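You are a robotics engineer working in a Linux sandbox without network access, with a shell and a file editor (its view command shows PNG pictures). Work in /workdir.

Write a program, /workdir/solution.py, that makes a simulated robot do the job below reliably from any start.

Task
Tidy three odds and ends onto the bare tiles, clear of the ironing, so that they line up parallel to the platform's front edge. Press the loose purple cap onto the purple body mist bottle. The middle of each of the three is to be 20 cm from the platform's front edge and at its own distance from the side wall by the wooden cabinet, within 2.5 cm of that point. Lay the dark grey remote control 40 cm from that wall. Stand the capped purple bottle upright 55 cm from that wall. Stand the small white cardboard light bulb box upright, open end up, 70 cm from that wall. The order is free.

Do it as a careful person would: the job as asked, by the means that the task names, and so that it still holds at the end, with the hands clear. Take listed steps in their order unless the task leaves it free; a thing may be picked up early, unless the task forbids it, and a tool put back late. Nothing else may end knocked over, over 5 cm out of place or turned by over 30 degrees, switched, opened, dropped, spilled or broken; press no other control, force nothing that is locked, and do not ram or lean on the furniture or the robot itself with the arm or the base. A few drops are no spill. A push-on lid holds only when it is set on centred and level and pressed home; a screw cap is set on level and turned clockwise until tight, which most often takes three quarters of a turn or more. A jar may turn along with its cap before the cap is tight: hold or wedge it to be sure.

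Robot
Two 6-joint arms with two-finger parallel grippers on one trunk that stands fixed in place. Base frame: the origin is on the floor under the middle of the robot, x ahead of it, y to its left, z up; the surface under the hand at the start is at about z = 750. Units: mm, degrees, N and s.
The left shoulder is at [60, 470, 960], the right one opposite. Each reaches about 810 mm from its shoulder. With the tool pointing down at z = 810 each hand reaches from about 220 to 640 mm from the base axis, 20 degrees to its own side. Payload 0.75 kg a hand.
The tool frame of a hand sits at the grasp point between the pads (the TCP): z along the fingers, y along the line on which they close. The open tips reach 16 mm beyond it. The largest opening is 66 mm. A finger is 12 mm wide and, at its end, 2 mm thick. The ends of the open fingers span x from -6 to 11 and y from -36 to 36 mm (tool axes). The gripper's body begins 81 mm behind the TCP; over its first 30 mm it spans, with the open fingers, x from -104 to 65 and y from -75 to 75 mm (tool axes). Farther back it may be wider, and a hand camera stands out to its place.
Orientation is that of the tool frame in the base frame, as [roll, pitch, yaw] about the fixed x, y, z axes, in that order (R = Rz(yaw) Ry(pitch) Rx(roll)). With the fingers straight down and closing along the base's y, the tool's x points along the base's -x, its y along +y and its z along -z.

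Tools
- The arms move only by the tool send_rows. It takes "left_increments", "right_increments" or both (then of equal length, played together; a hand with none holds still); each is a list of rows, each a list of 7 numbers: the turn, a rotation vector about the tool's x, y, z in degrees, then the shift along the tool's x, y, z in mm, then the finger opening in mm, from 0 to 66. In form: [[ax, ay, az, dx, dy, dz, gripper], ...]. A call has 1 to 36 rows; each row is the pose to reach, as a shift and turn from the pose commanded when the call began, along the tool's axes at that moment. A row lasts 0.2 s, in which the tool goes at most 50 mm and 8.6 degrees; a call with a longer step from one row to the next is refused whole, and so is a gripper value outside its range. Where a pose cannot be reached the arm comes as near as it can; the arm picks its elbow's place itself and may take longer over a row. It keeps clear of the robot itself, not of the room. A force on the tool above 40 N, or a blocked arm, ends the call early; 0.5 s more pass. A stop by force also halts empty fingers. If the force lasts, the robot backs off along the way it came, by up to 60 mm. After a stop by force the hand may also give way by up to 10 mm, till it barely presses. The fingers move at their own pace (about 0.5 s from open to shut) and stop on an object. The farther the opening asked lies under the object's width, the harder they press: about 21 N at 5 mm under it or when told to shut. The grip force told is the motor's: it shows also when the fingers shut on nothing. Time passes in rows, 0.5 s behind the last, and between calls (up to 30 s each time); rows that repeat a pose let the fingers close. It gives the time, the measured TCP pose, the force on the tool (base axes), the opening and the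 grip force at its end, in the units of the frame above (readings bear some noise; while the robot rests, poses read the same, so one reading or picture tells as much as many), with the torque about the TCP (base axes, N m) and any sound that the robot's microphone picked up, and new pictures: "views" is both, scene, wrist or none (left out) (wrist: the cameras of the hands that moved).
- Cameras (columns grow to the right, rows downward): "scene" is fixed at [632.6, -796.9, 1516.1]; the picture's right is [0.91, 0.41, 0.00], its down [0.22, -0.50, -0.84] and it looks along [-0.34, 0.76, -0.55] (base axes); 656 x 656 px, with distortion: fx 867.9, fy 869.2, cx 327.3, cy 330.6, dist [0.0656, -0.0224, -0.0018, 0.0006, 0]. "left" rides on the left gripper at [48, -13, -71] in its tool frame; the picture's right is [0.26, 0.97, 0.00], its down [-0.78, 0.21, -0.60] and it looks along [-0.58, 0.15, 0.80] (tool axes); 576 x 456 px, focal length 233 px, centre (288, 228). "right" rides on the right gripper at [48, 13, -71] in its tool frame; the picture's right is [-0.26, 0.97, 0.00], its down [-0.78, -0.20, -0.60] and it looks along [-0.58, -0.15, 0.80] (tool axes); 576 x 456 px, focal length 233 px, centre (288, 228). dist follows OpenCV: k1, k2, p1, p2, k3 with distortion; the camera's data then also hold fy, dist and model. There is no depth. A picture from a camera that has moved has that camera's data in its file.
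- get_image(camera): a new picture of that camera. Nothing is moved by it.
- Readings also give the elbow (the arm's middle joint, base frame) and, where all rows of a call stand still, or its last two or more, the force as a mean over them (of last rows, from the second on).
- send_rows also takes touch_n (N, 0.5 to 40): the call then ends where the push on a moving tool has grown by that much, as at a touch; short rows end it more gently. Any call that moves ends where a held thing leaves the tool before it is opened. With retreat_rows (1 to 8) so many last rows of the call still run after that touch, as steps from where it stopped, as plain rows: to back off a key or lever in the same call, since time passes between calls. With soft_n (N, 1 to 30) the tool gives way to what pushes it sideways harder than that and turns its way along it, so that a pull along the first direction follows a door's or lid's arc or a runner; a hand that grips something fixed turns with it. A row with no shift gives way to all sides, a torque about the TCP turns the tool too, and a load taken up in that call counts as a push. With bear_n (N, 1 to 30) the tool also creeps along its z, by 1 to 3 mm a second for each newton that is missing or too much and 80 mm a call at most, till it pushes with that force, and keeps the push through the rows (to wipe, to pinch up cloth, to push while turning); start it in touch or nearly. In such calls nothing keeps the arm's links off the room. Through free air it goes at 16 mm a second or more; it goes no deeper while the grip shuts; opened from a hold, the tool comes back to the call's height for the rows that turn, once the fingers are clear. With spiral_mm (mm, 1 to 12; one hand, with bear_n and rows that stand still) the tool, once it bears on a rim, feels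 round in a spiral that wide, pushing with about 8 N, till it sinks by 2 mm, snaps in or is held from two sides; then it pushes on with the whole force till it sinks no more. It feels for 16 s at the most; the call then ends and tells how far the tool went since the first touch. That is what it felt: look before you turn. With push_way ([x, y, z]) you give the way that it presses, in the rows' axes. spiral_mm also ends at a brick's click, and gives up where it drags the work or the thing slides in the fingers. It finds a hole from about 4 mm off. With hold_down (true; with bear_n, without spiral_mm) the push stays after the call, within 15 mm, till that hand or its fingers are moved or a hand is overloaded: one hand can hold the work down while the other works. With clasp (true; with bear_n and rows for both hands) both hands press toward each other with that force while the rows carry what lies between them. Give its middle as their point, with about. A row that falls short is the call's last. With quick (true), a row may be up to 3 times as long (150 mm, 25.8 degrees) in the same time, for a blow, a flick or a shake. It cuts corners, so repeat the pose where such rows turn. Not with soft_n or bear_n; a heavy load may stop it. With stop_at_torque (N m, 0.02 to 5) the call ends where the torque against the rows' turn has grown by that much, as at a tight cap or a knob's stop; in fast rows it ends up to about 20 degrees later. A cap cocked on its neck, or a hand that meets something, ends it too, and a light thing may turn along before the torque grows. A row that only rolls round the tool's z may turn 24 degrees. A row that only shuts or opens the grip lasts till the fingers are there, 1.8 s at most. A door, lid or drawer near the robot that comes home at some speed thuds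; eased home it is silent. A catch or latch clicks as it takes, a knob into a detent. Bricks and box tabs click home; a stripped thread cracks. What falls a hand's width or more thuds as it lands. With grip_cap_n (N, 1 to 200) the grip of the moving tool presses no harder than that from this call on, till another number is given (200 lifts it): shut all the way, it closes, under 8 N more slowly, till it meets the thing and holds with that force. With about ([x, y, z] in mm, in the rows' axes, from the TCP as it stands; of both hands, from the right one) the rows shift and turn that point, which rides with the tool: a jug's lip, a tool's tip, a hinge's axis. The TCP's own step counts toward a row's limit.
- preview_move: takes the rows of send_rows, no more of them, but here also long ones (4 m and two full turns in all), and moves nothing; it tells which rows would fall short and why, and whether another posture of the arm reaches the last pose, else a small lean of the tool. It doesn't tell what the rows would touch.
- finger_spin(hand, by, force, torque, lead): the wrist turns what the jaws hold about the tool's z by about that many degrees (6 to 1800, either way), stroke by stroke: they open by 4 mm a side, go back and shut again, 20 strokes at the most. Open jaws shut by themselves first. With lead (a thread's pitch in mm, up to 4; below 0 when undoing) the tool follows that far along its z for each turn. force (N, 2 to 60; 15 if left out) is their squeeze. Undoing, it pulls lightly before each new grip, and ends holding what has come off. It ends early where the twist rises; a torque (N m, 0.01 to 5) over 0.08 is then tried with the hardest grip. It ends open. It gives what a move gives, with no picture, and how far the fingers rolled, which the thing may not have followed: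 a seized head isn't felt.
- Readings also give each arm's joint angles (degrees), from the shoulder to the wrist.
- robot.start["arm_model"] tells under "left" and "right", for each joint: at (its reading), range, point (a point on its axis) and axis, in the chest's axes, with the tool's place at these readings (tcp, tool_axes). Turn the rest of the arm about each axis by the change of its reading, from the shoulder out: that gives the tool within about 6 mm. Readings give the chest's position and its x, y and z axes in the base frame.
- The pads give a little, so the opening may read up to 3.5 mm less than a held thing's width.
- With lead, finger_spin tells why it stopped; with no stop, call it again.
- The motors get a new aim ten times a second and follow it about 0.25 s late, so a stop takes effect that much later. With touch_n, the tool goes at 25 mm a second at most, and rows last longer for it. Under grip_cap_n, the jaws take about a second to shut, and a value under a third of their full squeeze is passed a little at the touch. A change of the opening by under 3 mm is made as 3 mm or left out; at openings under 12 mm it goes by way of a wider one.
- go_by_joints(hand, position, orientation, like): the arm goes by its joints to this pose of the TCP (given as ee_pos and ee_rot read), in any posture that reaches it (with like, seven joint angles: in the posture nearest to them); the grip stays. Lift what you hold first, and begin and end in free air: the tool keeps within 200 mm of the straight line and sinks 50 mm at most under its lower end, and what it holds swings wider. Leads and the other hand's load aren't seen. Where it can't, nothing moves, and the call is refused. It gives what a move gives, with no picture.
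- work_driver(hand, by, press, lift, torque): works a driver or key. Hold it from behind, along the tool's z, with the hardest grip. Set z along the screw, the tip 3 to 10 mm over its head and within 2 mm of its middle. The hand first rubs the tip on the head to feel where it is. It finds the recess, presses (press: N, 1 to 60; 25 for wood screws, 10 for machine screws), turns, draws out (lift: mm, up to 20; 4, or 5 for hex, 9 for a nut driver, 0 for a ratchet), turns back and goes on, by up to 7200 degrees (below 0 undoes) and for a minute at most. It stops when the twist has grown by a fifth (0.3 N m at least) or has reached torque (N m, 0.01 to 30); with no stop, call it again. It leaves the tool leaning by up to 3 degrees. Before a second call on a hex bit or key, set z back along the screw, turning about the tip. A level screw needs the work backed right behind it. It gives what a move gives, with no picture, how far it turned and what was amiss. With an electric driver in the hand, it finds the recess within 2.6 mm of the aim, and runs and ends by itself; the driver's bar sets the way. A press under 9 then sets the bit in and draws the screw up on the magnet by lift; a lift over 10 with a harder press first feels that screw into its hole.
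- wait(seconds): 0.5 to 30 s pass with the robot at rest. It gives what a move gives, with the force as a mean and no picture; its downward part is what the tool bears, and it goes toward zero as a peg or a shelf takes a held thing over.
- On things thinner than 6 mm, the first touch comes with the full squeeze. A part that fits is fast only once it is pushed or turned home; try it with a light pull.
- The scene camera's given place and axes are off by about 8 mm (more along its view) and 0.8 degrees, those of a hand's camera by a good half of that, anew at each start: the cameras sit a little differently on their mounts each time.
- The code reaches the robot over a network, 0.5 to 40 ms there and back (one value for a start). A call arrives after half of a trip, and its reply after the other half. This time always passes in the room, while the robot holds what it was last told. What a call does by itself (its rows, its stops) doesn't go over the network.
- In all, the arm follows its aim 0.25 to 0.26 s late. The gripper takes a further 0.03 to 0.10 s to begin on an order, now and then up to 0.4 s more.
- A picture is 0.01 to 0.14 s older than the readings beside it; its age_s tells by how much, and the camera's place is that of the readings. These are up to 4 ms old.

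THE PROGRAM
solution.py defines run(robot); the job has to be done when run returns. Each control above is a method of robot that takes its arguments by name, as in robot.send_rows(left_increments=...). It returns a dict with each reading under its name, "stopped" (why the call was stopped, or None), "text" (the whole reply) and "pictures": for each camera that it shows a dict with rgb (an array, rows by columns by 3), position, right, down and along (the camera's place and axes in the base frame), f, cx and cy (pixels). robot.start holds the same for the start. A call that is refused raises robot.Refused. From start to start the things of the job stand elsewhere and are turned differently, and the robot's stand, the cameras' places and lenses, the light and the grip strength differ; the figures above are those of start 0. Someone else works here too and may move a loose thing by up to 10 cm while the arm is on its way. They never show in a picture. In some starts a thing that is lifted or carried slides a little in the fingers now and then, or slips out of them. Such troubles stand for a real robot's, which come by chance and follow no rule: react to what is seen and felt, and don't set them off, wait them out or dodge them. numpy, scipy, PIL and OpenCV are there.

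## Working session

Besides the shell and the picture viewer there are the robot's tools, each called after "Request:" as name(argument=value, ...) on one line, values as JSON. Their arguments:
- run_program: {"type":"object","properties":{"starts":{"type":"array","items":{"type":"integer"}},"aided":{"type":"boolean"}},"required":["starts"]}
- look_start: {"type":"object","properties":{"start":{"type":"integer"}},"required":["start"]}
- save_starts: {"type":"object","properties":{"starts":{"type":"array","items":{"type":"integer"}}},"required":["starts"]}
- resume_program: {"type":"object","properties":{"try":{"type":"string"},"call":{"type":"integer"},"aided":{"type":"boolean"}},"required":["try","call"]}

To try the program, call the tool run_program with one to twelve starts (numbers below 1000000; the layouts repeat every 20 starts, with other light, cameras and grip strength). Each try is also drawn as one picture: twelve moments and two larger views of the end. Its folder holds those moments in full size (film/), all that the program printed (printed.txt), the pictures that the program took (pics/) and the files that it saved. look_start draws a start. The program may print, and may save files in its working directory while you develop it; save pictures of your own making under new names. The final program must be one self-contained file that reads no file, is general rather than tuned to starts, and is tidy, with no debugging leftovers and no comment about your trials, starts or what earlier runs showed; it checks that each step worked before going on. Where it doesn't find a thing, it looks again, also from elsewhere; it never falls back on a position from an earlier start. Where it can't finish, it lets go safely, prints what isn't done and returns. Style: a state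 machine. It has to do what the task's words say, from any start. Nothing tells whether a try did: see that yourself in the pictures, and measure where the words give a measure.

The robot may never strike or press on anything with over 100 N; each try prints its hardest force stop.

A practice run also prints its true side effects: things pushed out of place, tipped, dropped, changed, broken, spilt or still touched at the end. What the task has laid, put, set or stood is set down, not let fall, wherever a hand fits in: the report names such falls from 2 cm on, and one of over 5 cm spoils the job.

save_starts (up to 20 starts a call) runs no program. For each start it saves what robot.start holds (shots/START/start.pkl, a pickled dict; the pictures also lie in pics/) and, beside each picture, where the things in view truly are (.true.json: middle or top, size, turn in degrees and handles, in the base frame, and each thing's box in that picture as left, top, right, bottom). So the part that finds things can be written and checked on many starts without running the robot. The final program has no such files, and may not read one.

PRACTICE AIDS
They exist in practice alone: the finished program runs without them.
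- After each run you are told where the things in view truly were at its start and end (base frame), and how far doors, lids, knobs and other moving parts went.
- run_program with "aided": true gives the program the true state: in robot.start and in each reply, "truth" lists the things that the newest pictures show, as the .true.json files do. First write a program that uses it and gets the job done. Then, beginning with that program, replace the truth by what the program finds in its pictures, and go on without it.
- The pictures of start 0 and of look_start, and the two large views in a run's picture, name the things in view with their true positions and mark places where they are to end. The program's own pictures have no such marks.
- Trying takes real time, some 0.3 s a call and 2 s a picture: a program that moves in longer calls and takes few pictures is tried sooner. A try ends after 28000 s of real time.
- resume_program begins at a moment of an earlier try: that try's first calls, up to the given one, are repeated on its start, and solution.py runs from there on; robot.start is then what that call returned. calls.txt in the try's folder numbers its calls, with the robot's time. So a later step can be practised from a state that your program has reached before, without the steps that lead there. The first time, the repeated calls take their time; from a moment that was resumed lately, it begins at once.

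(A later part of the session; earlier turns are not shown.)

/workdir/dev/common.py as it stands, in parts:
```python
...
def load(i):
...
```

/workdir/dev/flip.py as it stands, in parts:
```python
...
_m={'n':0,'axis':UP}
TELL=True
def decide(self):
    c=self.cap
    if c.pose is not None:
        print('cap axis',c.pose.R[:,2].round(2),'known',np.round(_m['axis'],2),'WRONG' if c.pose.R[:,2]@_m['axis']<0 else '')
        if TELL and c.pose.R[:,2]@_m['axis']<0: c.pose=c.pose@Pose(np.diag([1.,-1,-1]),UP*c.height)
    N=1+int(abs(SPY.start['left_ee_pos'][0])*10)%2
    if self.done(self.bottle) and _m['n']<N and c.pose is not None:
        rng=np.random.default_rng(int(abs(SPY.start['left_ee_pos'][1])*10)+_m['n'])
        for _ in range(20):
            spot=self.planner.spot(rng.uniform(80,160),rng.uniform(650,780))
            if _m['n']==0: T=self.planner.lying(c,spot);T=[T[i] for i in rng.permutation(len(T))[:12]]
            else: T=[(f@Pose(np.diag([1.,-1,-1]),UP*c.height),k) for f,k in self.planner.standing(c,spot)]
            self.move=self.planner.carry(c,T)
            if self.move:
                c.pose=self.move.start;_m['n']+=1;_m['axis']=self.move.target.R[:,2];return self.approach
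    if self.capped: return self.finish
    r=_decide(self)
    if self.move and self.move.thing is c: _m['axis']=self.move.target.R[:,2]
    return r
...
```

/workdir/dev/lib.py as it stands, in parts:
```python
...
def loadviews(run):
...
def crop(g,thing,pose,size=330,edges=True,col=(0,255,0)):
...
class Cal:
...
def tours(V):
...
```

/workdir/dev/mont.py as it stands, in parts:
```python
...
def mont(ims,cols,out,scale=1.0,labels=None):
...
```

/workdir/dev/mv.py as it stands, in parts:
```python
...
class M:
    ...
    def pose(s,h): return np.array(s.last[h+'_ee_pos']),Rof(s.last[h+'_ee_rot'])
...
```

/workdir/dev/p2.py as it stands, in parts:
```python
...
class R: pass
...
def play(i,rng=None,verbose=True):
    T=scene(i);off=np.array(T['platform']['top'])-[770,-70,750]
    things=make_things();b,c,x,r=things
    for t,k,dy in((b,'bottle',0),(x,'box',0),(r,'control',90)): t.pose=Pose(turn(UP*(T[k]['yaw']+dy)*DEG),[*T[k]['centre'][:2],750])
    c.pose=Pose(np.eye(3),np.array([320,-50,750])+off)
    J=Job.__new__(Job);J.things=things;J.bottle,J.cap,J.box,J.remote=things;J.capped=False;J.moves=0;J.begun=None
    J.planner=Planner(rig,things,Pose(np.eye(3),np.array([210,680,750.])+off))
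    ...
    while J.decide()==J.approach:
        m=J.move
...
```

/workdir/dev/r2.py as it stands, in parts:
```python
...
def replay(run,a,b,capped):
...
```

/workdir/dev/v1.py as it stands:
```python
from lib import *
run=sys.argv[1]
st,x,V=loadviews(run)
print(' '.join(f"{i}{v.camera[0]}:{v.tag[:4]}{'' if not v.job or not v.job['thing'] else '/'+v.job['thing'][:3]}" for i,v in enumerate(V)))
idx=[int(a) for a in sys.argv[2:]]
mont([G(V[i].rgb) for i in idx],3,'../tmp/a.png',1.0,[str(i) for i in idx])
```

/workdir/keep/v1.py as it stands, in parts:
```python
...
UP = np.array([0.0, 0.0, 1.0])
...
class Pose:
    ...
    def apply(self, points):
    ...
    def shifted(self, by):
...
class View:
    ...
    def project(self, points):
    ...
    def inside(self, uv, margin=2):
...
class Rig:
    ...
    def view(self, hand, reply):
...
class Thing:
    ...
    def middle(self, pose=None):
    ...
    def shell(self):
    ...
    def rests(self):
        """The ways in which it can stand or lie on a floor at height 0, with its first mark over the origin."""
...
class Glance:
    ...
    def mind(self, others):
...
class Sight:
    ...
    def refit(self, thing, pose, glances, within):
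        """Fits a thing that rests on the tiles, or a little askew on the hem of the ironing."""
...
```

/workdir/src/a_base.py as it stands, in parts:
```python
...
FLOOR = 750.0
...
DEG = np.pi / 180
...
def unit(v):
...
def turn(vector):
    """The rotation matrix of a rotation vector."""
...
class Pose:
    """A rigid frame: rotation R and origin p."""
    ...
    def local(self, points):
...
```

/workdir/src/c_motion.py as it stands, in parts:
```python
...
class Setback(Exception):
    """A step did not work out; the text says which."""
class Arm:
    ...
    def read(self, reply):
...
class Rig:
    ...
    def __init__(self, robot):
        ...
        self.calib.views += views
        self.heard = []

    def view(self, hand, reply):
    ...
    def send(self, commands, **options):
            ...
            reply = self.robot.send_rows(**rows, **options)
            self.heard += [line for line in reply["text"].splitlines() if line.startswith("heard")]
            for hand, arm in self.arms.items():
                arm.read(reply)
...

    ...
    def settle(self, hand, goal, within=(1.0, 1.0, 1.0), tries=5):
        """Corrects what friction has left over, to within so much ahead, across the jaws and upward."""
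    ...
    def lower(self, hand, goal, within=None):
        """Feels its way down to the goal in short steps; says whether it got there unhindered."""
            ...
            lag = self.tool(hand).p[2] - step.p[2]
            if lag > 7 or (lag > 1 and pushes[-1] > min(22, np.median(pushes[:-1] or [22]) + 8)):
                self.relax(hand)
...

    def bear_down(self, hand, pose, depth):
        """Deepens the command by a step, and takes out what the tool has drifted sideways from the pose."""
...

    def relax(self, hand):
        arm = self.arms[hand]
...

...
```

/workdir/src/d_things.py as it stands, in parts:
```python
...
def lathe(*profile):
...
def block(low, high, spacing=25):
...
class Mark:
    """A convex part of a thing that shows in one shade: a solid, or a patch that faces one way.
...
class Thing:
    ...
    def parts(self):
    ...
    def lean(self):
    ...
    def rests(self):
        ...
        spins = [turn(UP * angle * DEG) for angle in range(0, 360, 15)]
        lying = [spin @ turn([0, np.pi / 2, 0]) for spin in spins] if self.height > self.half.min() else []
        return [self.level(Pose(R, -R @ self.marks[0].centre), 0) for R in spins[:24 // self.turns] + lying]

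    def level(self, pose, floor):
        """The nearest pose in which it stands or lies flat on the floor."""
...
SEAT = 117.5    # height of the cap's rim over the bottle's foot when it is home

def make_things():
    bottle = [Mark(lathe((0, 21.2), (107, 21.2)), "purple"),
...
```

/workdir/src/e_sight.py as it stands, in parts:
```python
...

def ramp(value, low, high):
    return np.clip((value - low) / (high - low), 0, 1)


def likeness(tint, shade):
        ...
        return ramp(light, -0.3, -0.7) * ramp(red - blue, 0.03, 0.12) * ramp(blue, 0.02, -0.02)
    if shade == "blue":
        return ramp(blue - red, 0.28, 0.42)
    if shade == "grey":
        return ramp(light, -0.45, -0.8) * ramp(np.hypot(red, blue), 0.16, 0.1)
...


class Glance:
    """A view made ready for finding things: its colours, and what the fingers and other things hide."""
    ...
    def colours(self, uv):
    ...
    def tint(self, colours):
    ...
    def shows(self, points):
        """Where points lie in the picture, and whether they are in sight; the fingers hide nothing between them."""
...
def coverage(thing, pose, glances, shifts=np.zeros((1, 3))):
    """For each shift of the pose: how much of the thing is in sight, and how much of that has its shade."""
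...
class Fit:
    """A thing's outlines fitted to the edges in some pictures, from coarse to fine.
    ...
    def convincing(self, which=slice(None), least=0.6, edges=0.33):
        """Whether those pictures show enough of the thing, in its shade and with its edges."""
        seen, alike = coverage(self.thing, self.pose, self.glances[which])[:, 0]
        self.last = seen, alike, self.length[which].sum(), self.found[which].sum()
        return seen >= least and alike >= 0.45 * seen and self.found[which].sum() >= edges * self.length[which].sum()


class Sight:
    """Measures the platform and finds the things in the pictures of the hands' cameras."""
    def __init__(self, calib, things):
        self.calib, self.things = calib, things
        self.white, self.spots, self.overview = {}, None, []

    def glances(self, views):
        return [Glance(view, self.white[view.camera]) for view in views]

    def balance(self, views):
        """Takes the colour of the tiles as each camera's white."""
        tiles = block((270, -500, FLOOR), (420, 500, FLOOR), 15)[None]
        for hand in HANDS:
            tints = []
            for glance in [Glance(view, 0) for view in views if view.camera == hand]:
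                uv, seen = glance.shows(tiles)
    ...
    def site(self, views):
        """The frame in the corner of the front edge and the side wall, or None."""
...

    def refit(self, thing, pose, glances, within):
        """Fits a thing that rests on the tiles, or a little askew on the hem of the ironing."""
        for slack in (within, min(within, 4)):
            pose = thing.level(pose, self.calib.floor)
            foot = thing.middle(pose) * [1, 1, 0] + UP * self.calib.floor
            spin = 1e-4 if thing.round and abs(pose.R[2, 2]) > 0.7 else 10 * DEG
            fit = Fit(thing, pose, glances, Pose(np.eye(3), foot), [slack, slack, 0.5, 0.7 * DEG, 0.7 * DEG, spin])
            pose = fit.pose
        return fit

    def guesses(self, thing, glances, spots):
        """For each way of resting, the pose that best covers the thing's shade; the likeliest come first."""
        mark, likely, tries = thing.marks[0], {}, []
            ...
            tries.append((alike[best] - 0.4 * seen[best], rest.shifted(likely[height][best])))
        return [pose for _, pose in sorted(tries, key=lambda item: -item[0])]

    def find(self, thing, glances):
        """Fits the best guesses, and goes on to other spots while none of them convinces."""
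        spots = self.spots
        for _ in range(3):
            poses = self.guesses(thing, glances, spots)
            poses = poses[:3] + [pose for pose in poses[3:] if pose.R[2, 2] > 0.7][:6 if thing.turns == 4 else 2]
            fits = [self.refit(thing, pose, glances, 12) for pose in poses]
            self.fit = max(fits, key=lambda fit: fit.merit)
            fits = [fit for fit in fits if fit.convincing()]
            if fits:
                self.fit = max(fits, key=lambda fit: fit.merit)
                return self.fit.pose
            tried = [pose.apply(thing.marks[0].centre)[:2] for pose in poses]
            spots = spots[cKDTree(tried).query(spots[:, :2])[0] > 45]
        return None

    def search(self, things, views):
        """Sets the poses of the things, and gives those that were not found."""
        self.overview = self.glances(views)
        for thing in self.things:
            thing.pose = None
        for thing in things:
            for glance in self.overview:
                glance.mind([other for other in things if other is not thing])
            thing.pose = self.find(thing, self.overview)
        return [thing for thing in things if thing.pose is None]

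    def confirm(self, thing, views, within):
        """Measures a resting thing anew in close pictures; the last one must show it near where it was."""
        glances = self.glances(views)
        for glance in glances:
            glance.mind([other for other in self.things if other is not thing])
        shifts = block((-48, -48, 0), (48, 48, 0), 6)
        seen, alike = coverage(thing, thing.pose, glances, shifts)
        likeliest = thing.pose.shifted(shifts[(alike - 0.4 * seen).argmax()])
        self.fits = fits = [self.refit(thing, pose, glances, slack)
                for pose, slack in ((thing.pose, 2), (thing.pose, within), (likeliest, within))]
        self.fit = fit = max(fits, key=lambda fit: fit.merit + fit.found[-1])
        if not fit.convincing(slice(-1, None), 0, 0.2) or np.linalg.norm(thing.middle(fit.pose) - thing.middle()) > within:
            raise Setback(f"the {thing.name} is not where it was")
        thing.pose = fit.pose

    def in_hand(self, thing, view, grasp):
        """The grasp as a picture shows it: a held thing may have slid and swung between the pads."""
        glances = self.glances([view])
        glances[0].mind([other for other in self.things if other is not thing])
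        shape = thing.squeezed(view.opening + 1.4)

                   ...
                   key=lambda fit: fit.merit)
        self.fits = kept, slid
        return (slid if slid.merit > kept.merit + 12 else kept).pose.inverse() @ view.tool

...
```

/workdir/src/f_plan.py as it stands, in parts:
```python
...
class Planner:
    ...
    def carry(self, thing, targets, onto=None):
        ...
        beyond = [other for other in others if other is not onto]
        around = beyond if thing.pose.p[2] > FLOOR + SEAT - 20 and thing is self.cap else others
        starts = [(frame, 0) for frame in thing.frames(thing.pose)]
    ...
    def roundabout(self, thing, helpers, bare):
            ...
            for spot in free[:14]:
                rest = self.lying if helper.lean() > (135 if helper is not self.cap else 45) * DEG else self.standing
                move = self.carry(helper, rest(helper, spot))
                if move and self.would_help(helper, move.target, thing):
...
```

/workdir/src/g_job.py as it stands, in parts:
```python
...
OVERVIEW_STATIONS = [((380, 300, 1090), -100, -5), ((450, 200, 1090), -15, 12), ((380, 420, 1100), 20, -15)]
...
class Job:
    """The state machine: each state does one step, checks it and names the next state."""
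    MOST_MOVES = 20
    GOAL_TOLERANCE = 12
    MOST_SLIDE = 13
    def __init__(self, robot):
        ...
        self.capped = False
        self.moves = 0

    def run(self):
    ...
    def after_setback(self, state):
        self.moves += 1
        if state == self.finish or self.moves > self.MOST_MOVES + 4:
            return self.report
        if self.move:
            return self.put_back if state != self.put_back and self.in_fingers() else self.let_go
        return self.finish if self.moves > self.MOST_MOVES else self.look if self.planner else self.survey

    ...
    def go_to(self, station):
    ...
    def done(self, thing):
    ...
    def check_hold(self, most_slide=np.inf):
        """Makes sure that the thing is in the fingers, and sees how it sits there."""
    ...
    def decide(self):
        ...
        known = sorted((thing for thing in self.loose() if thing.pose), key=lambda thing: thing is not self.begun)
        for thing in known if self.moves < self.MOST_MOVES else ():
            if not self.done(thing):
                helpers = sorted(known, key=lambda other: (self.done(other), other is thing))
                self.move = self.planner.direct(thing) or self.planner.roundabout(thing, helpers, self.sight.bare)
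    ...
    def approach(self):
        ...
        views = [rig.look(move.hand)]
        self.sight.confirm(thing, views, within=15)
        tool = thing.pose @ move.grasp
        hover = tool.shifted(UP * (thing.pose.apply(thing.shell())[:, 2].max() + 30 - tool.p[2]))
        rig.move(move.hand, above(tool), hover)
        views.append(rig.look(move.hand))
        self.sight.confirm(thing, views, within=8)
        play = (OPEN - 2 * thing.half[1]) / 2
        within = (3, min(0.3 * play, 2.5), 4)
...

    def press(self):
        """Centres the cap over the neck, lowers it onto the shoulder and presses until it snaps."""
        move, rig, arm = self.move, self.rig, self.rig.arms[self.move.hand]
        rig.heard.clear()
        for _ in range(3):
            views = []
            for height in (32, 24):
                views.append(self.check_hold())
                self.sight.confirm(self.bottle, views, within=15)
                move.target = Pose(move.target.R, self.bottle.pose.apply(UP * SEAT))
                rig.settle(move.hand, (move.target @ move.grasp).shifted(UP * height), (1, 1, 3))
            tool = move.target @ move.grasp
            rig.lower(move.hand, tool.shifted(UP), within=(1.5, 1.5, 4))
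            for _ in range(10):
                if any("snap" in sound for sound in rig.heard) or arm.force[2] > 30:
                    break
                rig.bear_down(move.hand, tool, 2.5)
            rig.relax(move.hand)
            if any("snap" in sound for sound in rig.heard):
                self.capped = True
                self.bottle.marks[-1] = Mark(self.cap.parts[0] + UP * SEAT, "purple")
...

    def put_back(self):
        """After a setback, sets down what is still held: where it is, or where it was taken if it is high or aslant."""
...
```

```bash
cd /workdir/dev; export OMP_NUM_THREADS=1; cat > r5.py <<'E'
from r2 import *
run=sys.argv[1]
st,x,V=loadviews(run)
ims=[];lab=[]
for i in map(int,sys.argv[2:]):
    V,s,T=replay(run,i,i+6,False);c=T[1];print(c.pose.R[:,2].round(2),V[i+5].truth['cap'])
    for k,g in enumerate(s.overview):
        g.mind([t for t in T if t is not c])
        uv=g.view.project(c.pose.apply(c.shell()))
        if g.view.inside(uv).any(): ims.append(crop(g,c,c.pose,200));lab.append(f'{i+k}')
    for rest in c.rests()[:13:2]+c.rests()[1:2]:
        f=s.refit(c,rest.shifted((c.middle()-c.middle(rest))*[1,1,0]+UP*750),s.overview,12);print(f.pose.R[:,2].round(2),round(f.merit),(f.found.sum()/f.length.sum()).round(2))
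mont(ims,6,'../tmp/a.png',1.0,lab)
E
python v1.py 019_start207 0 | cut -c300-900; python r5.py 019_start207 36 73
```

```text
 30l:appr/cap 31l:grip/cap 32l:grip/cap 33l:carr/cap 34l:carr/cap 35l:set_/cap 36l:look 37r:look 38l:look 39r:look 40l:look 41r:look 42l:appr/box 43l:appr/box 44l:appr/box 45l:grip/box 46l:grip/box 47l:carr/box 48l:carr/box 49l:set_/box 50l:look 51r:look 52l:look 53r:look 54l:look 55r:look 56r:appr/cap 57r:appr/cap 58r:appr/cap 59l:look 60r:look 61l:look 62r:look 63l:look 64r:look 65r:appr/box 66r:appr/box 67r:appr/box 68r:grip/box 69r:grip/box 70r:carr/box 71r:carr/box 72r:set_/box 73l:look 74r:look 75l:look 76r:look 77l:look 78r:look 79l:appr/cap 80l:appr/cap 81l:appr/cap 82l:look 83r:look 84
[255.3 734.2 748.6]
   bottle True [456.6 188.7 817. ] 1.0 seen 6.34 alike 0.84 edges 0.64
   cap True [399.4  -8.  770. ] -0.0 seen 2.19 alike 1.00 edges 0.81
   box True [458.7 -54.7 809. ] 1.0 seen 6.61 alike 0.85 edges 0.86
   remote True [452.2 458.4 757. ] 1.0 seen 2.43 alike 0.86 edges 0.90
[-0.9 -0.4 -0. ] {'name': 'body mist cap', 'centre': [402.0, -10.0, 771.0], 'size': [43.0, 43.0, 32.0], 'yaw': 15.0, 'tilt': 90, 'foot_top_z': [745.0, 798.0]}
[-0.  0.  1.] 151 0.59
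[0.9 0.4 0. ] 159 0.82
[0.9 0.4 0. ] 161 0.82
[-0.3  1.   0. ] 242 0.93
[-0.3  1.   0. ] 242 0.93
[-0.3  1.   0. ] 242 0.93
[-1.   0.2 -0. ] 79 0.54
[0.9 0.4 0. ] 160 0.82
[255.3 734.2 748.6]
   bottle True [456.7 188.6 816.9] 1.0 seen 6.34 alike 0.84 edges 0.65
   cap True [398.6  -7.6 770. ] -0.0 seen 2.26 alike 1.00 edges 0.97
   box True [ 463.8 -107.3  809. ] 1.0 seen 6.58 alike 0.75 edges 0.84
   remote True [452.2 458.6 756.9] 1.0 seen 2.62 alike 0.85 edges 0.90
[ 0.1 -1.  -0. ] {'name': 'body mist cap', 'centre': [401.0, -9.0, 771.0], 'size': [43.0, 43.0, 32.0], 'yaw': 8.0, 'tilt': 90, 'foot_top_z': [745.0, 798.0]}
[-0.  0.  1.] 229 0.67
[0.9 0.4 0. ] 204 0.79
[0.9 0.4 0. ] 204 0.79
[-0.1  1.   0. ] 319 0.97
[-0.1  1.   0. ] 319 0.97
[-0.1  1.   0. ] 319 0.97
[-1.   0.2 -0. ] 128 0.6
[0.9 0.4 0. ] 204 0.79
```

View /workdir/tmp/a.png

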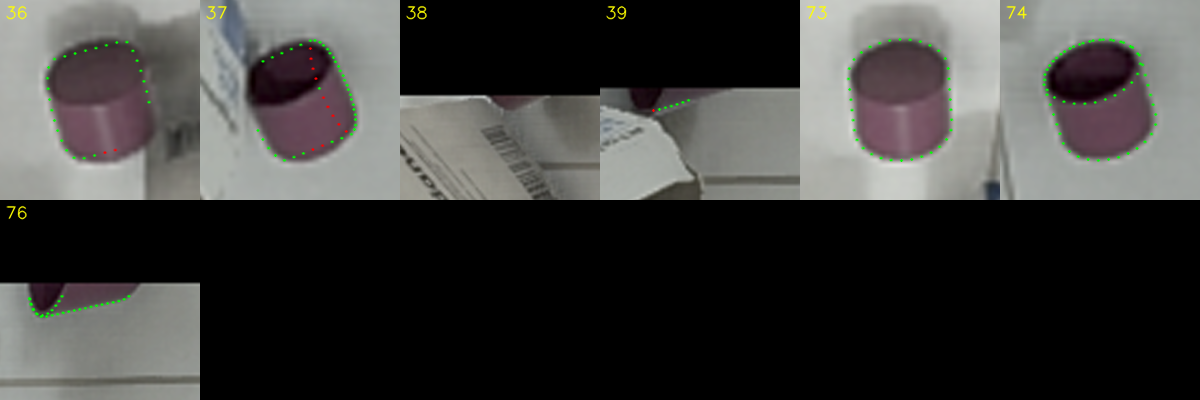

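```bash
cd /workdir; python - <<'E'
p='src/e_sight.py';s=open(p).read()
s=s.replace('''        """For each way of resting, the pose that best covers the thing's shade; the likeliest come first."""''','''        """For each way of resting that is upright or about as likely as the best, the pose that best covers the shade."""''')
s=s.replace('''        return [pose for _, pose in sorted(tries, key=lambda item: -item[0])]
''','''        top = max(score for score, _ in tries)
        return [pose for score, pose in tries if pose.R[2, 2] > 0.7 or score >= top - 0.3 * abs(top)]
''')
s=s.replace('''            poses = poses[:3] + [pose for pose in poses[3:] if pose.R[2, 2] > 0.7][:6 if thing.turns == 4 else 2]
''','')
open(p,'w').write(s)
p='src/d_things.py';s=open(p).read()
s=s.replace("for spin in spins] if self.height","for spin in spins[::2]] if self.height")
open(p,'w').write(s)
E
cd dev; export OMP_NUM_THREADS=1; cat > r6.py <<'E'
from lib import *
from multiprocessing import Pool
def ends(c,pose,gl):
    out=[]
    for g in gl:
        uv,seen=g.shows(pose.apply(c.marks[0].probes)[None])
        for z,n in((0,-1),(32,1)):
            cos=unit(pose.local(g.view.pose.p)-UP*z)[2]*n
            u2,s2=g.shows(pose.apply(lathe((z,6),(z,13))[::4])[None])
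            if cos>0.15 and s2.mean()>.6:
                t=g.tint(g.colours(u2))[s2];out.append(f"{'top' if z else 'mouth'} c{cos:.1f} L{np.median(t.mean(1)):.2f} r{np.median(t[:,0]-t[:,1]):.2f}")
    return out
def one(run):
    st,x,V=loadviews(run);T=make_things();s=Sight(Cal(x),T);s.site(V[:14]);c=T[1];o=[]
    for k,tour in enumerate(tours(V)[:6]):
        if tour[0].job['capped']: break
        tr=tour[-1].truth['cap']
        if k and not tr['tilt']: continue
        t0=time.time();s.search(T,tour)
        for g in s.overview: g.mind([t for t in T if t is not c])
        o.append(f"{run[4:]} {k} {time.time()-t0:.0f}s yaw {tr['yaw']} tilt {tr['tilt']} {c.pose.R[:,2].round(1)} "+' | '.join(ends(c,c.pose,s.overview)))
    return '\n'.join(o)
if __name__=='__main__':
    cv2.setNumThreads(1)
    for r in Pool(2).map(one,[os.path.basename(p) for a in sys.argv[1:] for p in sorted(glob.glob('../runs/'+a+'*'))],1): print(r)
E
python r6.py 018 019
```

```text
start200 0 5s yaw -90.0 tilt 0 [ 0. -0.  1.] top c0.7 L-0.93 r0.41 | top c0.8 L-1.07 r0.46
start201 0 6s yaw -90.0 tilt 0 [-0. -0.  1.] top c0.7 L-0.93 r0.38 | top c0.8 L-1.15 r0.47
start201 2 6s yaw 19.0 tilt 90 [ 0.3 -0.9  0. ] top c0.8 L-1.38 r0.40
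start201 3 4s yaw 19.0 tilt 90 [ 0.3 -0.9  0. ] top c0.8 L-1.29 r0.38
start202 0 6s yaw -90.0 tilt 0 [ 0. -0.  1.] top c0.6 L-0.75 r0.38 | top c0.8 L-0.97 r0.46
start203 0 5s yaw -90.0 tilt 0 [-0. -0.  1.] top c0.7 L-0.80 r0.36 | top c0.8 L-1.05 r0.46
start204 0 5s yaw -90.0 tilt 0 [ 0. -0.  1.] top c0.6 L-0.79 r0.39 | top c0.8 L-1.00 r0.46
start205 0 6s yaw -90.0 tilt 0 [ 0. -0.  1.] top c0.7 L-1.06 r0.53
start206 0 4s yaw -90.0 tilt 0 [ 0. -0.  1.] top c0.7 L-0.86 r0.39 | top c0.7 L-1.08 r0.47
start207 0 4s yaw -90.0 tilt 0 [-0. -0.  1.] top c0.7 L-0.60 r0.31 | top c0.7 L-0.92 r0.50
start207 2 4s yaw 15.0 tilt 90 [ 0.3 -1.  -0. ] mouth c0.6 L-1.28 r0.31 | top c0.6 L-1.91 r0.65
start207 3 4s yaw 15.0 tilt 90 [ 0.2 -1.  -0. ] mouth c0.6 L-1.24 r0.28 | top c0.6 L-1.92 r0.64
start207 4 4s yaw 8.0 tilt 90 [ 0.2 -1.  -0. ] mouth c0.7 L-1.18 r0.28 | top c0.6 L-1.85 r0.66
start207 5 3s yaw 8.0 tilt 90 [ 0.1 -1.  -0. ] mouth c0.6 L-1.16 r0.31 | top c0.6 L-1.92 r0.65
start208 0 5s yaw -90.0 tilt 0 [ 0. -0.  1.] top c0.7 L-0.74 r0.37 | top c0.8 L-0.99 r0.45
start208 3 4s yaw 90.0 tilt 90 [-1. -0. -0.] 
start209 0 4s yaw -90.0 tilt 0 [ 0. -0.  1.] top c0.7 L-0.77 r0.42 | top c0.7 L-1.00 r0.46
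start209 2 4s yaw 47.0 tilt 90 [ 0.8 -0.6  0. ] mouth c0.3 L-1.45 r0.31 | top c0.5 L-1.06 r0.31
start209 3 4s yaw 47.0 tilt 90 [ 0.8 -0.6  0. ] mouth c0.3 L-1.62 r0.29 | top c0.5 L-0.97 r0.31
start210 0 4s yaw -90.0 tilt 0 [-0. -0.  1.] top c0.7 L-0.82 r0.35 | top c0.8 L-0.97 r0.42
```

```bash
cd /workdir/dev; export OMP_NUM_THREADS=1; python v1.py 019_start209 0 | tr ' ' '\n' | grep pres | tr '\n' ' '; python lg.py 019_start209 120 146 | cut -c1-130; I=$(python v1.py 019_start209 0 | tr ' ' '\n' | grep pres | head -2 | sed 's/[lr]:.*//'); python r4.py 019_start209 $I
```

```text
50l:pres/cap 67l:pres/cap 68l:pres/cap 121 grip l 4 [335.9  70.  792.9] [ 2.8 -5.  -8.4] 36.4   cap((335.0, 79.0, 794.0), 46.0, 91)
123 carry l 12 [332.1  71.4 934.2] [-1.1  1.4 -9. ] 36.4   cap((331.0, 78.0, 935.0), 49.0, 91)
124 get_image  cap((331.0, 78.0, 936.0), 49.0, 91)
125 carry l 19 [369.8 129.9 934.3] [ 10.2 -16.4  -3.3] 36.4   cap((367.0, 131.0, 935.0), 115.0, 49)
127 carry l 19 [407.4 190.8 937.1] [-7.5 15.   2.6] 36.4   cap((408.0, 184.0, 937.0), 161.0, 1)
129 get_image  cap((409.0, 184.0, 937.0), 161.0, 1)
131 put_b l 36 [348.   83.9 943.9] [-13.4  16.8  -3.2] 36.4   cap((346.0, 90.0, 945.0), 61.0, 81)
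132 put_b l 6 [340.   70.9 935.6] [-16.5  19.9  -5. ] 36.4   cap((339.0, 78.0, 937.0), 46.0, 91)
133 put_b l 15 [338.5  68.3 794.2] [ 2.3 -2.   5.2] 36.4   cap((338.0, 77.0, 796.0), 46.0, 91)
134 put_b l 2 [336.6  68.5 788. ] [ 1.5 -2.2  5.3] 36.4   cap((336.0, 78.0, 790.0), 46.0, 91)
135 put_b l 2 [336.2  68.9 780.6] [ 1.9 -4.3  4.5] 36.4   cap((335.0, 78.0, 782.0), 46.0, 91)
136 put_b l 2 [336.6  69.5 773.2] [-9.4 12.8  4.7] 36.4   cap((336.0, 79.0, 775.0), 46.0, 91)
137 put_b l 2 [337.1  68.8 769.7] [-7.2  8.7  9.7] 36.4   cap((336.0, 78.0, 771.0), 46.0, 91)
138 put_b l 1 [337.3  68.7 769.7] [ 12.6 -15.1   1.8] 36.4  
140 let_g l 5 [337.6  70.6 769.2] [-1.5  4.1 -0.8] 66.0   cap((336.0, 78.0, 771.0), 47.0, 90)
141 let_g l 2 [337.5  68.8 780.8] [ 7.5 -8.6 -9. ] 66.0  
142 let_g l 3 [336.9  69.8 792.6] [ 2.3 -4.8 -9.3] 66.0  
143 let_g l 4 [337.1  71.8 812. ] [-1.8  0.2 -7.9] 66.0  
144 let_g l 7 [337.6  73.1 932.7] [-1.3  0.9 -8.7] 66.0  
145 look l 22 [ 378.2  292.4 1091.9] [14.1 -8.9  6.8] 66.0  
before [406.1 189.3 749.5] truth [406.6 188.9 748.6]
the bottle is not where it was
[(array([407.7, 190.9, 748.7]), array([11.1]), array([26.]), 5), (array([408.1, 191.5, 748.6]), array([10.7]), array([26.9]), 4), (array([408.1, 191.4, 748.6]), array([10.7]), array([26.9]), 4)]
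before [405.9 190.1 748.6] truth [406.6 188.9 748.6]
[(array([407.6, 190.4, 748.7]), array([ 9.8, 26.9]), array([26.1, 46.2]), 19), (array([399.6, 178.1, 748.5]), array([ 0. , 14.2]), array([ 0. , 29.4]), 7), (array([407.9, 190.7, 748.7]), array([10.2, 26.8]), array([26.1, 46.2]), 19)]
```

View /workdir/tmp/a.png

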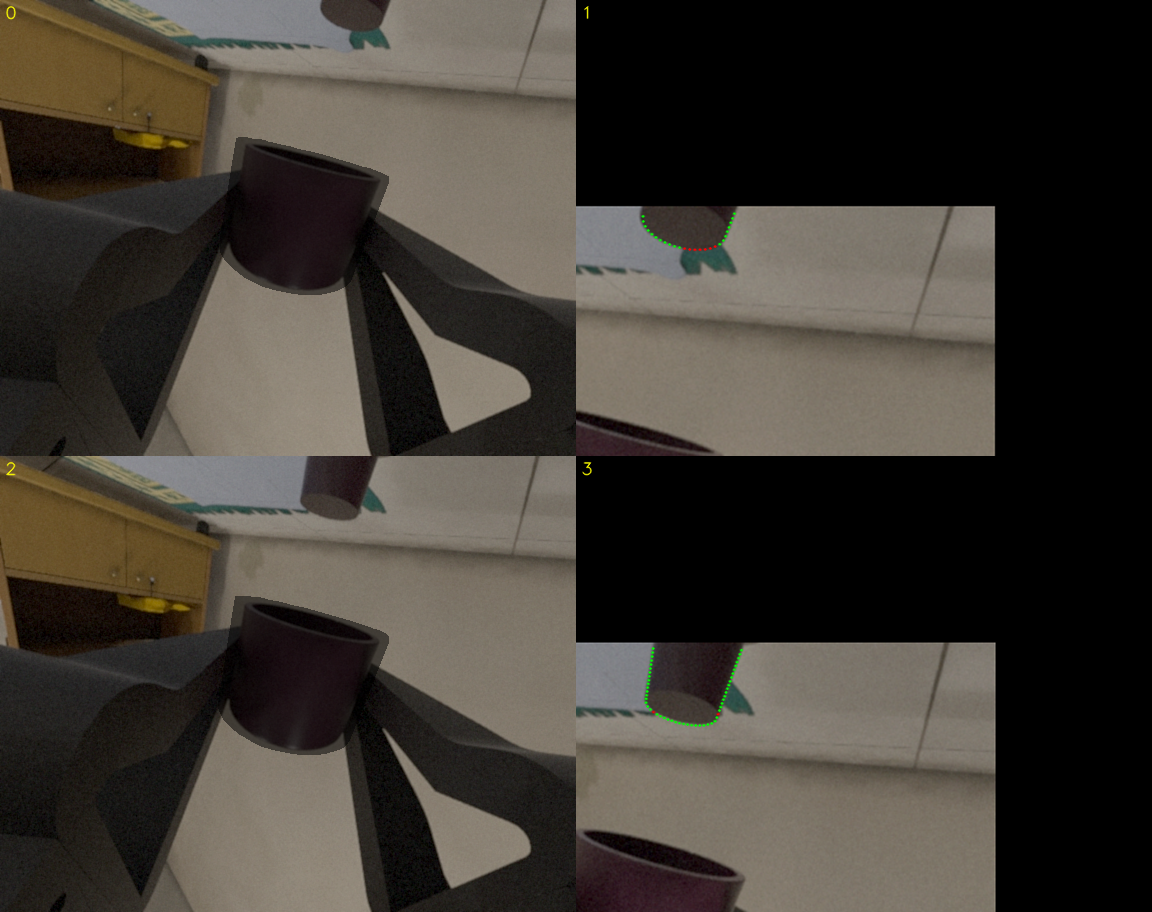

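```bash
cd /workdir/dev; cat > s2.py <<'E'
import pickle,glob,numpy as np,os,sys
for d in sorted(sum([glob.glob('../runs/'+a+'*') for a in sys.argv[1:]],[])):
    L=pickle.load(open(d+'/log.pkl','rb'));out=[]
    P=[(n,kw,r) for n,(k,kw,r,stt) in enumerate(L,1) if stt=='press' and k=='send_rows']
    if not P: continue
    h='left' if 'left_increments' in P[-1][1] else 'right';z0=P[-1][2][h+'_ee_pos'][2]
    print(d[12:],' '.join(f"{r[h+'_ee_pos'][2]-z0:.0f}:{r[h+'_force'][2]:.0f}{'*' if 'snap' in r['text'] else ''}" for n,kw,r in P if r[h+'_ee_pos'][2]-z0<21))
E
python s2.py 017 018 019
```

```text
start100 15:5 9:7 2:7 1:8 1:10 0:10* 0:-3
start101 15:7 7:6 1:7 1:8 1:9 1:12 0:13* 0:-4
start102 18:6 9:6 2:7 1:8 1:10 1:11 -0:10* 0:-3
start103 17:6 9:5 2:5 1:8 1:10 1:12 0:13* 0:-4
start104 16:6 9:7 2:6 2:8 1:9 1:10 0:11* 0:0
start105 20:7 13:7 7:7 1:6 1:8 0:13* 0:-2
start106 20:6 14:7 7:7 2:8 1:7 1:9 -0:10* 0:1
start107 16:6 9:6 2:6 1:9 1:9 1:10 -0:9* 0:-2
start108 15:6 6:6 2:6 1:8 2:9 1:8 -0:8* 0:-2
start109 17:6 9:7 2:6 1:12 -0:8* 0:1
start110 14:6 9:5 1:6 1:10 1:10 1:11 -0:11* 0:-0
start111 16:6 9:6 2:8 1:10 0:5* 0:2
start200 19:6 14:6 6:6 -0:2 -0:3 -0:7 -0:6 -0:6 -0:10 -2:14* 0:-3
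start202 16:7 9:6 2:6 1:5 1:8 1:10 1:10 1:12 -0:15* 0:-2
start203 13:5 5:6 2:8 1:8 -0:11 -0:8 -1:10 -1:10 -2:13 -3:14 -3:17 -3:20 -3:-0 21:6 14:6 9:10 6:5 3:4 1:8 1:10 0:12* 0:-3
start204 20:6 14:5 8:7 6:-4 2:6 1:7 0:9* 0:0
start205 16:7 9:6 1:8 1:12 -0:12* 0:3
start206 18:5 12:6 7:6 1:6 1:8 1:8 -0:10* 0:-3
start208 17:6 8:5 2:6 1:6 0:6* 0:-3
start209 14:6 8:5 2:4 1:7 1:9 0:11 -1:14* 0:2
start210 16:6 8:6 1:7 1:11 1:7 -0:10* 0:-5
```

```bash
cd /workdir; python - <<'E'
p='src/c_motion.py';s=open(p).read()
s=s.replace("(lag > 1 and pushes[-1]","(lag > 3 and pushes[-1]")
s=s.replace('''        self.heard = []
''','''        self.snapped = False
''')
s=s.replace('''            self.heard += [line for line in reply["text"].splitlines() if line.startswith("heard")]
''','''            self.snapped |= any(line.startswith("heard") and "snap" in line for line in reply["text"].splitlines())
''')
open(p,'w').write(s)

p='src/e_sight.py';s=open(p).read()
s=s.replace('''    if shade == "blue":
        return ramp(blue - red, 0.28, 0.42)
''','')
s=s.replace('''        self.calib, self.things = calib, things
''','''        self.calib, self.things = calib, things
        self.bottle, self.cap = things[:2]
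''')
s=s.replace('''    def glances(self, views):
        return [Glance(view, self.white[view.camera]) for view in views]
''','''    def glances(self, views):
        return [Glance(view, self.white[view.camera]) for view in views]

    def aimed_at(self, thing, glances):
        """The glances, with all that the other things cover left out."""
        for glance in glances:
            glance.mind([other for other in self.things if other is not thing])
        return glances
''')
a=s.index('    def refit(self');b=s.index('    def guesses(self')
s=s[:a]+'''    def refit(self, thing, pose, glances, within):
        """Fits a thing that rests on the tiles, a little askew on the hem of the ironing, or on the bottle."""
        base = self.calib.floor + (SEAT if on_bottle(pose) else 0)
        for slack in (within, min(within, 4)):
            pose = thing.level(pose, base)
            foot = thing.middle(pose) * [1, 1, 0] + UP * base
            spin = 1e-4 if thing.round and abs(pose.R[2, 2]) > 0.7 else 10 * DEG
            fit = Fit(thing, pose, glances, Pose(np.eye(3), foot), [slack, slack, 0.5, 0.7 * DEG, 0.7 * DEG, spin])
            pose = fit.pose
        return fit

'''+s[b:]
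a=s.index('    def find(self');b=s.index('    def in_hand(self')
s=s[:a]+'''    def find(self, thing, glances):
        """Fits the best guesses, and goes on to other spots while none of them convinces."""
        spots = self.spots
        for _ in range(3):
            poses = self.guesses(thing, glances, spots)
            if thing is self.cap and self.bottle.pose:
                poses.append(self.bottle.pose.shifted(UP * SEAT))
            fits = [fit for fit in (self.refit(thing, pose, glances, 12) for pose in poses) if fit.convincing()]
            if fits:
                return max(fits, key=lambda fit: fit.merit).pose
            tried = [pose.apply(thing.marks[0].centre)[:2] for pose in poses]
            spots = spots[cKDTree(tried).query(spots[:, :2])[0] > 45]
        return None

    def search(self, things, views):
        """Sets the poses of the things, and gives those that were not found."""
        self.overview = self.glances(views)
        for thing in self.things:
            thing.pose = None
        for thing in things:
            thing.pose = self.find(thing, self.aimed_at(thing, self.overview))
        if self.cap.pose:
            self.turn_cap([])
        return [thing for thing in things if thing.pose is None]

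    def turn_cap(self, views):
        """Reverses the cap's pose if the pictures show its hollow, nearly black, at the other end; says if so."""
        cap, evidence = self.cap, 0
        for glance in self.aimed_at(cap, self.overview + self.glances(views)):
            for height, way in ((0, -1), (cap.height, 1)):
                facing = way * unit(cap.pose.local(glance.view.pose.p) - UP * height)[2]
                uv, seen = glance.shows(cap.pose.apply(lathe((height, 6), (height, 13)))[None])
                if facing > 0.15 and seen.mean() > 0.6:
                    evidence += way * facing * (np.median(glance.tint(glance.colours(uv))[seen].mean(1)) - HOLLOW)
        if evidence < 0:
            cap.pose = cap.pose @ Pose(turn([np.pi, 0, 0]), UP * cap.height)
        return evidence < 0

    def confirm(self, thing, views, within):
        """Measures a resting thing anew in close pictures; the last one must show it near where it was."""
        glances = self.aimed_at(thing, self.glances(views))
        shifts = block((-48, -48, 0), (48, 48, 0), 6)
        seen, alike = coverage(thing, thing.pose, glances, shifts)
        likeliest = thing.pose.shifted(shifts[(alike - 0.4 * seen).argmax()])
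        fits = [self.refit(thing, pose, glances, slack)
                for pose, slack in ((thing.pose, 2), (thing.pose, within), (likeliest, within))]
        fit = max(fits, key=lambda fit: fit.merit + fit.found[-1])
        if not fit.convincing(slice(-1, None), 0, 0.2) or np.linalg.norm(thing.middle(fit.pose) - thing.middle()) > within:
            raise Setback(f"the {thing.name} is not where it was")
        thing.pose = fit.pose

'''+s[b:]
s=s.replace('''        glances = self.glances([view])
        glances[0].mind([other for other in self.things if other is not thing])
''','''        glances = self.aimed_at(thing, self.glances([view]))
''')
s=s.replace("        self.fits = kept, slid\n","").replace("        self.last = seen, alike, self.length[which].sum(), self.found[which].sum()\n","")
s=s.replace('''def ramp(value''','''HOLLOW = -1.45    # the cap's inside is darker than this and its top lighter (logarithm, against the tiles)


def ramp(value''',1)
open(p,'w').write(s)

p='src/d_things.py';s=open(p).read()
s=s.replace('''def make_things():''','''def on_bottle(pose):
    return pose.p[2] > FLOOR + SEAT - 20


def make_things():''')
open(p,'w').write(s)
p='src/f_plan.py';s=open(p).read()
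s=s.replace("around = beyond if thing.pose.p[2] > FLOOR + SEAT - 20 and thing is self.cap else others","around = beyond if on_bottle(thing.pose) else others")
s=s.replace('''                rest = self.lying if helper.lean() > (135 if helper is not self.cap else 45) * DEG else self.standing
''','''                rest = self.lying if helper is self.cap and helper.lean() > 45 * DEG else self.standing
''')
open(p,'w').write(s)

p='src/g_job.py';s=open(p).read()
a=s.index('    def press(self):');b=s.index('    def put_back(self):')
s=s[:a]+'''    def press(self):
        """Centres the cap over the neck, lowers it onto the shoulder and presses until it snaps."""
        move, rig = self.move, self.rig
        for _ in range(3):
            views = []
            for height in (32, 24):
                views.append(self.check_hold())
                self.sight.confirm(self.bottle, views, within=15)
                move.target = Pose(move.target.R, self.bottle.pose.apply(UP * SEAT))
                rig.settle(move.hand, (move.target @ move.grasp).shifted(UP * height), (1, 1, 3))
            tool = move.target @ move.grasp
            if rig.snap_in(move.hand, tool):
                self.capped = True
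                self.bottle.marks[-1] = Mark(self.cap.parts[0] + UP * SEAT, "purple")
                self.bottle.height, self.cap.pose = SEAT + self.cap.height, None
                return self.let_go
            rig.move(move.hand, tool.shifted(UP * 40), pace=8, free=False)
        raise Setback("the cap did not snap on")

'''+s[b:]
s=s.replace('''        self.sight.confirm(thing, views, within=15)
        tool = thing.pose @ move.grasp
        hover''','''        self.sight.confirm(thing, views, within=15)
        if thing is self.cap and abs(thing.pose.R[2, 2]) < 0.7 and self.sight.turn_cap(views):
            self.move = None
            self.go_to(OVERVIEW_STATIONS[-1])
            return self.decide
        tool = thing.pose @ move.grasp
        hover''')
s=s.replace('''    MOST_MOVES = 20
''','''    MOST_TRIES = 8
    MOST_SETBACKS = 30
''')
s=s.replace('''        self.moves = 0
''','''        self.tries = {thing: 0 for thing in self.things}
        self.setbacks = 0
''')
s=s.replace('''        self.moves += 1
        if state == self.finish or self.moves > self.MOST_MOVES + 4:
            return self.report
''','''        self.setbacks += 1
        if state == self.finish or self.setbacks > self.MOST_SETBACKS + 4:
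            return self.report
''')
s=s.replace("return self.finish if self.moves > self.MOST_MOVES else","return self.finish if self.setbacks > self.MOST_SETBACKS else")
s=s.replace('''        for thing in known if self.moves < self.MOST_MOVES else ():
            if not self.done(thing):
''','''        for thing in known:
            if not self.done(thing) and self.tries[thing] < self.MOST_TRIES:
''')
s=s.replace('''                    self.moves += 1
                    self.begun''','''                    self.tries[thing] += 1
                    self.begun''')
open(p,'w').write(s)

p='src/c_motion.py';s=open(p).read()
s=s.replace('''    def relax(self, hand):''','''    def snap_in(self, hand, pose):
        """Lowers the tool to the pose and, if it gets near, presses until a snap is heard; says whether one was."""
        self.snapped = False
        self.lower(hand, pose.shifted(UP), within=(1.5, 1.5, 4))
        for _ in range(10):
            if self.snapped or self.arms[hand].force[2] > 30 or self.tool(hand).p[2] > pose.p[2] + 9:
                break
            self.bear_down(hand, pose, 2.5)
        self.relax(hand)
        return self.snapped

    def relax(self, hand):''')
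open(p,'w').write(s)
E
cd dev; sed -i 's/J.moves=0;J.begun=None/J.tries={t:0 for t in things};J.begun=None/' p2.py p3.py
cat >> lib.py <<'E'
_conv=Fit.convincing
def _conv2(self,which=slice(None),least=0.6,edges=0.33):
    seen,alike=coverage(self.thing,self.pose,self.glances[which])[:,0];self.last=seen,alike,self.length[which].sum(),self.found[which].sum();FITS.append(self)
    return _conv(self,which,least,edges)
FITS=[];Fit.convincing=_conv2
E
export OMP_NUM_THREADS=1; python r6.py 018_start201 019_start207 019_start208 019_start209
cd ..; sed -i "s/^TELL=True/TELL=False/; s/N=1+int(abs(SPY.start\['left_ee_pos'\]\[0\])\*10)%2/N=2/; s/for _ in range(20):/for _ in range(40):/; s/T=\[T\[i\] for i in rng.permutation(len(T))\[:12\]\]/T=[T[i] for i in rng.permutation(len(T))[:24]]/" dev/flip.py; ./build.sh dev dev/flip.py
```

```text
start201 0 5s yaw -90.0 tilt 0 [-0. -0.  1.] top c0.7 L-0.93 r0.38 | top c0.8 L-1.15 r0.47
start201 2 5s yaw 19.0 tilt 90 [ 0.3 -0.9  0. ] top c0.8 L-1.38 r0.40
start201 3 5s yaw 19.0 tilt 90 [ 0.3 -0.9  0. ] top c0.8 L-1.29 r0.38
start207 0 5s yaw -90.0 tilt 0 [-0. -0.  1.] top c0.7 L-0.60 r0.31 | top c0.7 L-0.92 r0.50
start207 2 5s yaw 15.0 tilt 90 [-0.3  1.   0. ] top c0.6 L-1.28 r0.31 | mouth c0.6 L-1.88 r0.66
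start207 3 6s yaw 15.0 tilt 90 [-0.2  1.   0. ] top c0.6 L-1.24 r0.28 | mouth c0.6 L-1.95 r0.64
start207 4 6s yaw 8.0 tilt 90 [-0.2  1.   0. ] top c0.7 L-1.18 r0.28 | mouth c0.6 L-1.85 r0.65
start207 5 6s yaw 8.0 tilt 90 [-0.1  1.   0. ] top c0.6 L-1.16 r0.31 | mouth c0.6 L-1.92 r0.65
start208 0 6s yaw -90.0 tilt 0 [ 0. -0.  1.] top c0.7 L-0.74 r0.37 | top c0.8 L-0.99 r0.45
start208 3 6s yaw 90.0 tilt 90 [-1. -0. -0.] 
start209 0 4s yaw -90.0 tilt 0 [ 0. -0.  1.] top c0.7 L-0.77 r0.42 | top c0.7 L-1.00 r0.46
start209 2 4s yaw 47.0 tilt 90 [ 0.8 -0.6  0. ] mouth c0.3 L-1.45 r0.31 | top c0.5 L-1.06 r0.31
start209 3 5s yaw 47.0 tilt 90 [ 0.8 -0.6  0. ] mouth c0.3 L-1.62 r0.29 | top c0.5 L-0.97 r0.31
built
```

Request:
run_program(starts=[208,209,207], aided=true)

```text
start 208: the program ran to its end; ended at 267 s after 165 calls; force stops 0; side effects: none; picture: runs/020_start208/film.png
truly, at the start (base frame, mm): body mist bottle middle [411.0, 79.0, 818.0], turned -43.0 degrees; remote control middle [409.0, 323.0, 759.0], turned -70.0 degrees; tiled platform top [820.0, -120.0, 750.0], turned -90.0 degrees; light bulb box middle [324.0, -229.0, 809.0], turned 145.0 degrees; body mist cap middle [370.0, -100.0, 766.0], turned -90.0 degrees; pink eraser middle [350.0, -330.0, 755.0], turned -90.0 degrees
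truly, at the end (base frame, mm): body mist bottle middle [460.0, 81.0, 818.0], turned -39.0 degrees; remote control middle [409.0, 323.0, 759.0], turned -70.0 degrees; light bulb box middle [324.0, -229.0, 809.0], turned 145.0 degrees; pink eraser middle [350.0, -330.0, 755.0], turned -90.0 degrees; body mist cap middle [460.0, 81.0, 883.0], turned 27.0 degrees
truly, parts that move: left built-in cupboard door turns from 0 (shut) to 108 (open) degrees: 0 at the start, 0 to 0 on the way, 0 at the end
cap axis [ 0. -0.  1.] known [0. 0. 1.] 
MOVE 20 left bottle [412.  81.] az -45 t 15 -> [460.  82.] az -45 t 15 via 0
cap axis [ 0. -0.  1.] known [0. 0. 1.] 
MOVE 62 right cap [371. -99.] az 150 t -45 -> [374. -69.] az 0 t 45 via 0
cap axis [ 1.  0. -0.] known [-1.  0.  0.] WRONG
MOVE 100 right cap [387. -71.] az 0 t 7 -> [333. -13.] az 60 t 8 via 0
cap axis [-1.  0.  0.] known [0.5 0.9 0. ] WRONG
MOVE 103 right cap [375. -71.] az 180 t -37 -> [460.  82.] az 90 t 53 via 0
   # 149 ['heard: snap']
Not done: put the box in its place; put the remote in its place.
cpu 72 pics 59

start 209: the program ran to its end; ended at 361 s after 237 calls; force stops 0; side effects: none; picture: runs/020_start209/film.png
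truly, at the start (base frame, mm): body mist bottle middle [374.0, 128.0, 818.0], turned -152.0 degrees; remote control middle [279.0, 363.0, 759.0], turned -70.0 degrees; tiled platform top [770.0, -20.0, 750.0], turned -90.0 degrees; light bulb box middle [302.0, -156.0, 809.0], turned 125.0 degrees; body mist cap middle [320.0, 0.0, 766.0], turned -90.0 degrees; pink eraser middle [300.0, -230.0, 755.0], turned -90.0 degrees
truly, at the end (base frame, mm): body mist bottle middle [412.0, 188.0, 818.0], turned -151.0 degrees; remote control middle [279.0, 363.0, 759.0], turned -70.0 degrees; light bulb box middle [302.0, -156.0, 809.0], turned 125.0 degrees; body mist cap middle [412.0, 188.0, 883.0], turned -145.0 degrees; pink eraser middle [300.0, -230.0, 755.0], turned -90.0 degrees
cap axis [-0. -0.  1.] known [0. 0. 1.] 
MOVE 20 left bottle [371. 131.] az -45 t 15 -> [408. 188.] az -44 t 15 via 0
cap axis [ 0. -0.  1.] known [0. 0. 1.] 
MOVE 62 right cap [319.   3.] az -45 t -45 -> [331.  64.] az 135 t 45 via 1
cap axis [ 0.7 -0.7  0. ] known [ 0.7 -0.7  0. ] 
MOVE 101 left cap [329.  65.] az -42 t 8 -> [418.  33.] az -60 t 8 via 0
cap axis [ 0.5 -0.8  0. ] known [ 0.5 -0.9  0. ] 
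MOVE 138 left cap [416.  34.] az -58 t 8 -> [329.  33.] az -45 t 8 via 0
cap axis [ 0.8 -0.7  0. ] known [ 0.7 -0.7  0. ] 
MOVE 180 right cap [327.  33.] az -42 t -30 -> [407. 190.] az 76 t 60 via 0
   # 221 ['heard: snap']
Not done: put the box in its place; put the remote in its place.
cpu 93 pics 85

start 207: the program ran to its end; ended at 498 s after 330 calls; force stops 0; side effects: none; picture: runs/020_start207/film.png
truly, at the start (base frame, mm): body mist bottle middle [491.0, 31.0, 818.0], turned -36.0 degrees; remote control middle [455.0, 456.0, 759.0], turned -70.0 degrees; tiled platform top [820.0, -20.0, 750.0], turned -90.0 degrees; light bulb box middle [461.0, -58.0, 809.0], turned -66.0 degrees; body mist cap middle [370.0, 0.0, 766.0], turned -90.0 degrees; pink eraser middle [350.0, -230.0, 755.0], turned -90.0 degrees
truly, at the end (base frame, mm): body mist bottle middle [458.0, 182.0, 818.0], turned -35.0 degrees; remote control middle [455.0, 456.0, 759.0], turned -70.0 degrees; light bulb box middle [461.0, -58.0, 809.0], turned -66.0 degrees; body mist cap middle [458.0, 182.0, 883.0], turned -42.0 degrees; pink eraser middle [350.0, -230.0, 755.0], turned -90.0 degrees
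cap axis [-0. -0.  1.] known [0. 0. 1.] 
MOVE 20 left bottle [489.  33.] az -60 t 23 -> [457. 186.] az -60 t 22 via 0
cap axis [-0. -0.  1.] known [0. 0. 1.] 
MOVE 63 left cap [368.   2.] az -15 t 45 -> [403.  -6.] az 105 t -45 via 1
cap axis [-0.2  1.   0. ] known [-0.3  1.   0. ] 
MOVE 106 left cap [402.  -4.] az -76 t 30 -> [456. 187.] az 180 t -60 via 0
press: the bottle is not where it was
cap axis [-0.2  1.  -0. ] known [0. 0. 1.] WRONG
MOVE 176 left cap [407. -10.] az -76 t 30 -> [456. 186.] az 180 t -60 via 0
press: the cap did not snap on
put_back: a pose is out of reach
   # 263 ['heard: thud']
cap axis [-1.  -0.1  0. ] known [0. 0. 1.] 
MOVE 272 left cap [300. 190.] az 4 t 22 -> [455. 185.] az 105 t -67 via 0
cap axis [1. 0. 0.] known [0. 0. 1.] 
MOVE 275 left cap [313. 191.] az -177 t 22 -> [455. 185.] az 180 t -67 via 0
   # 314 ['heard: snap']
Not done: put the box in its place; put the remote in its place.
cpu 111 pics 102
```

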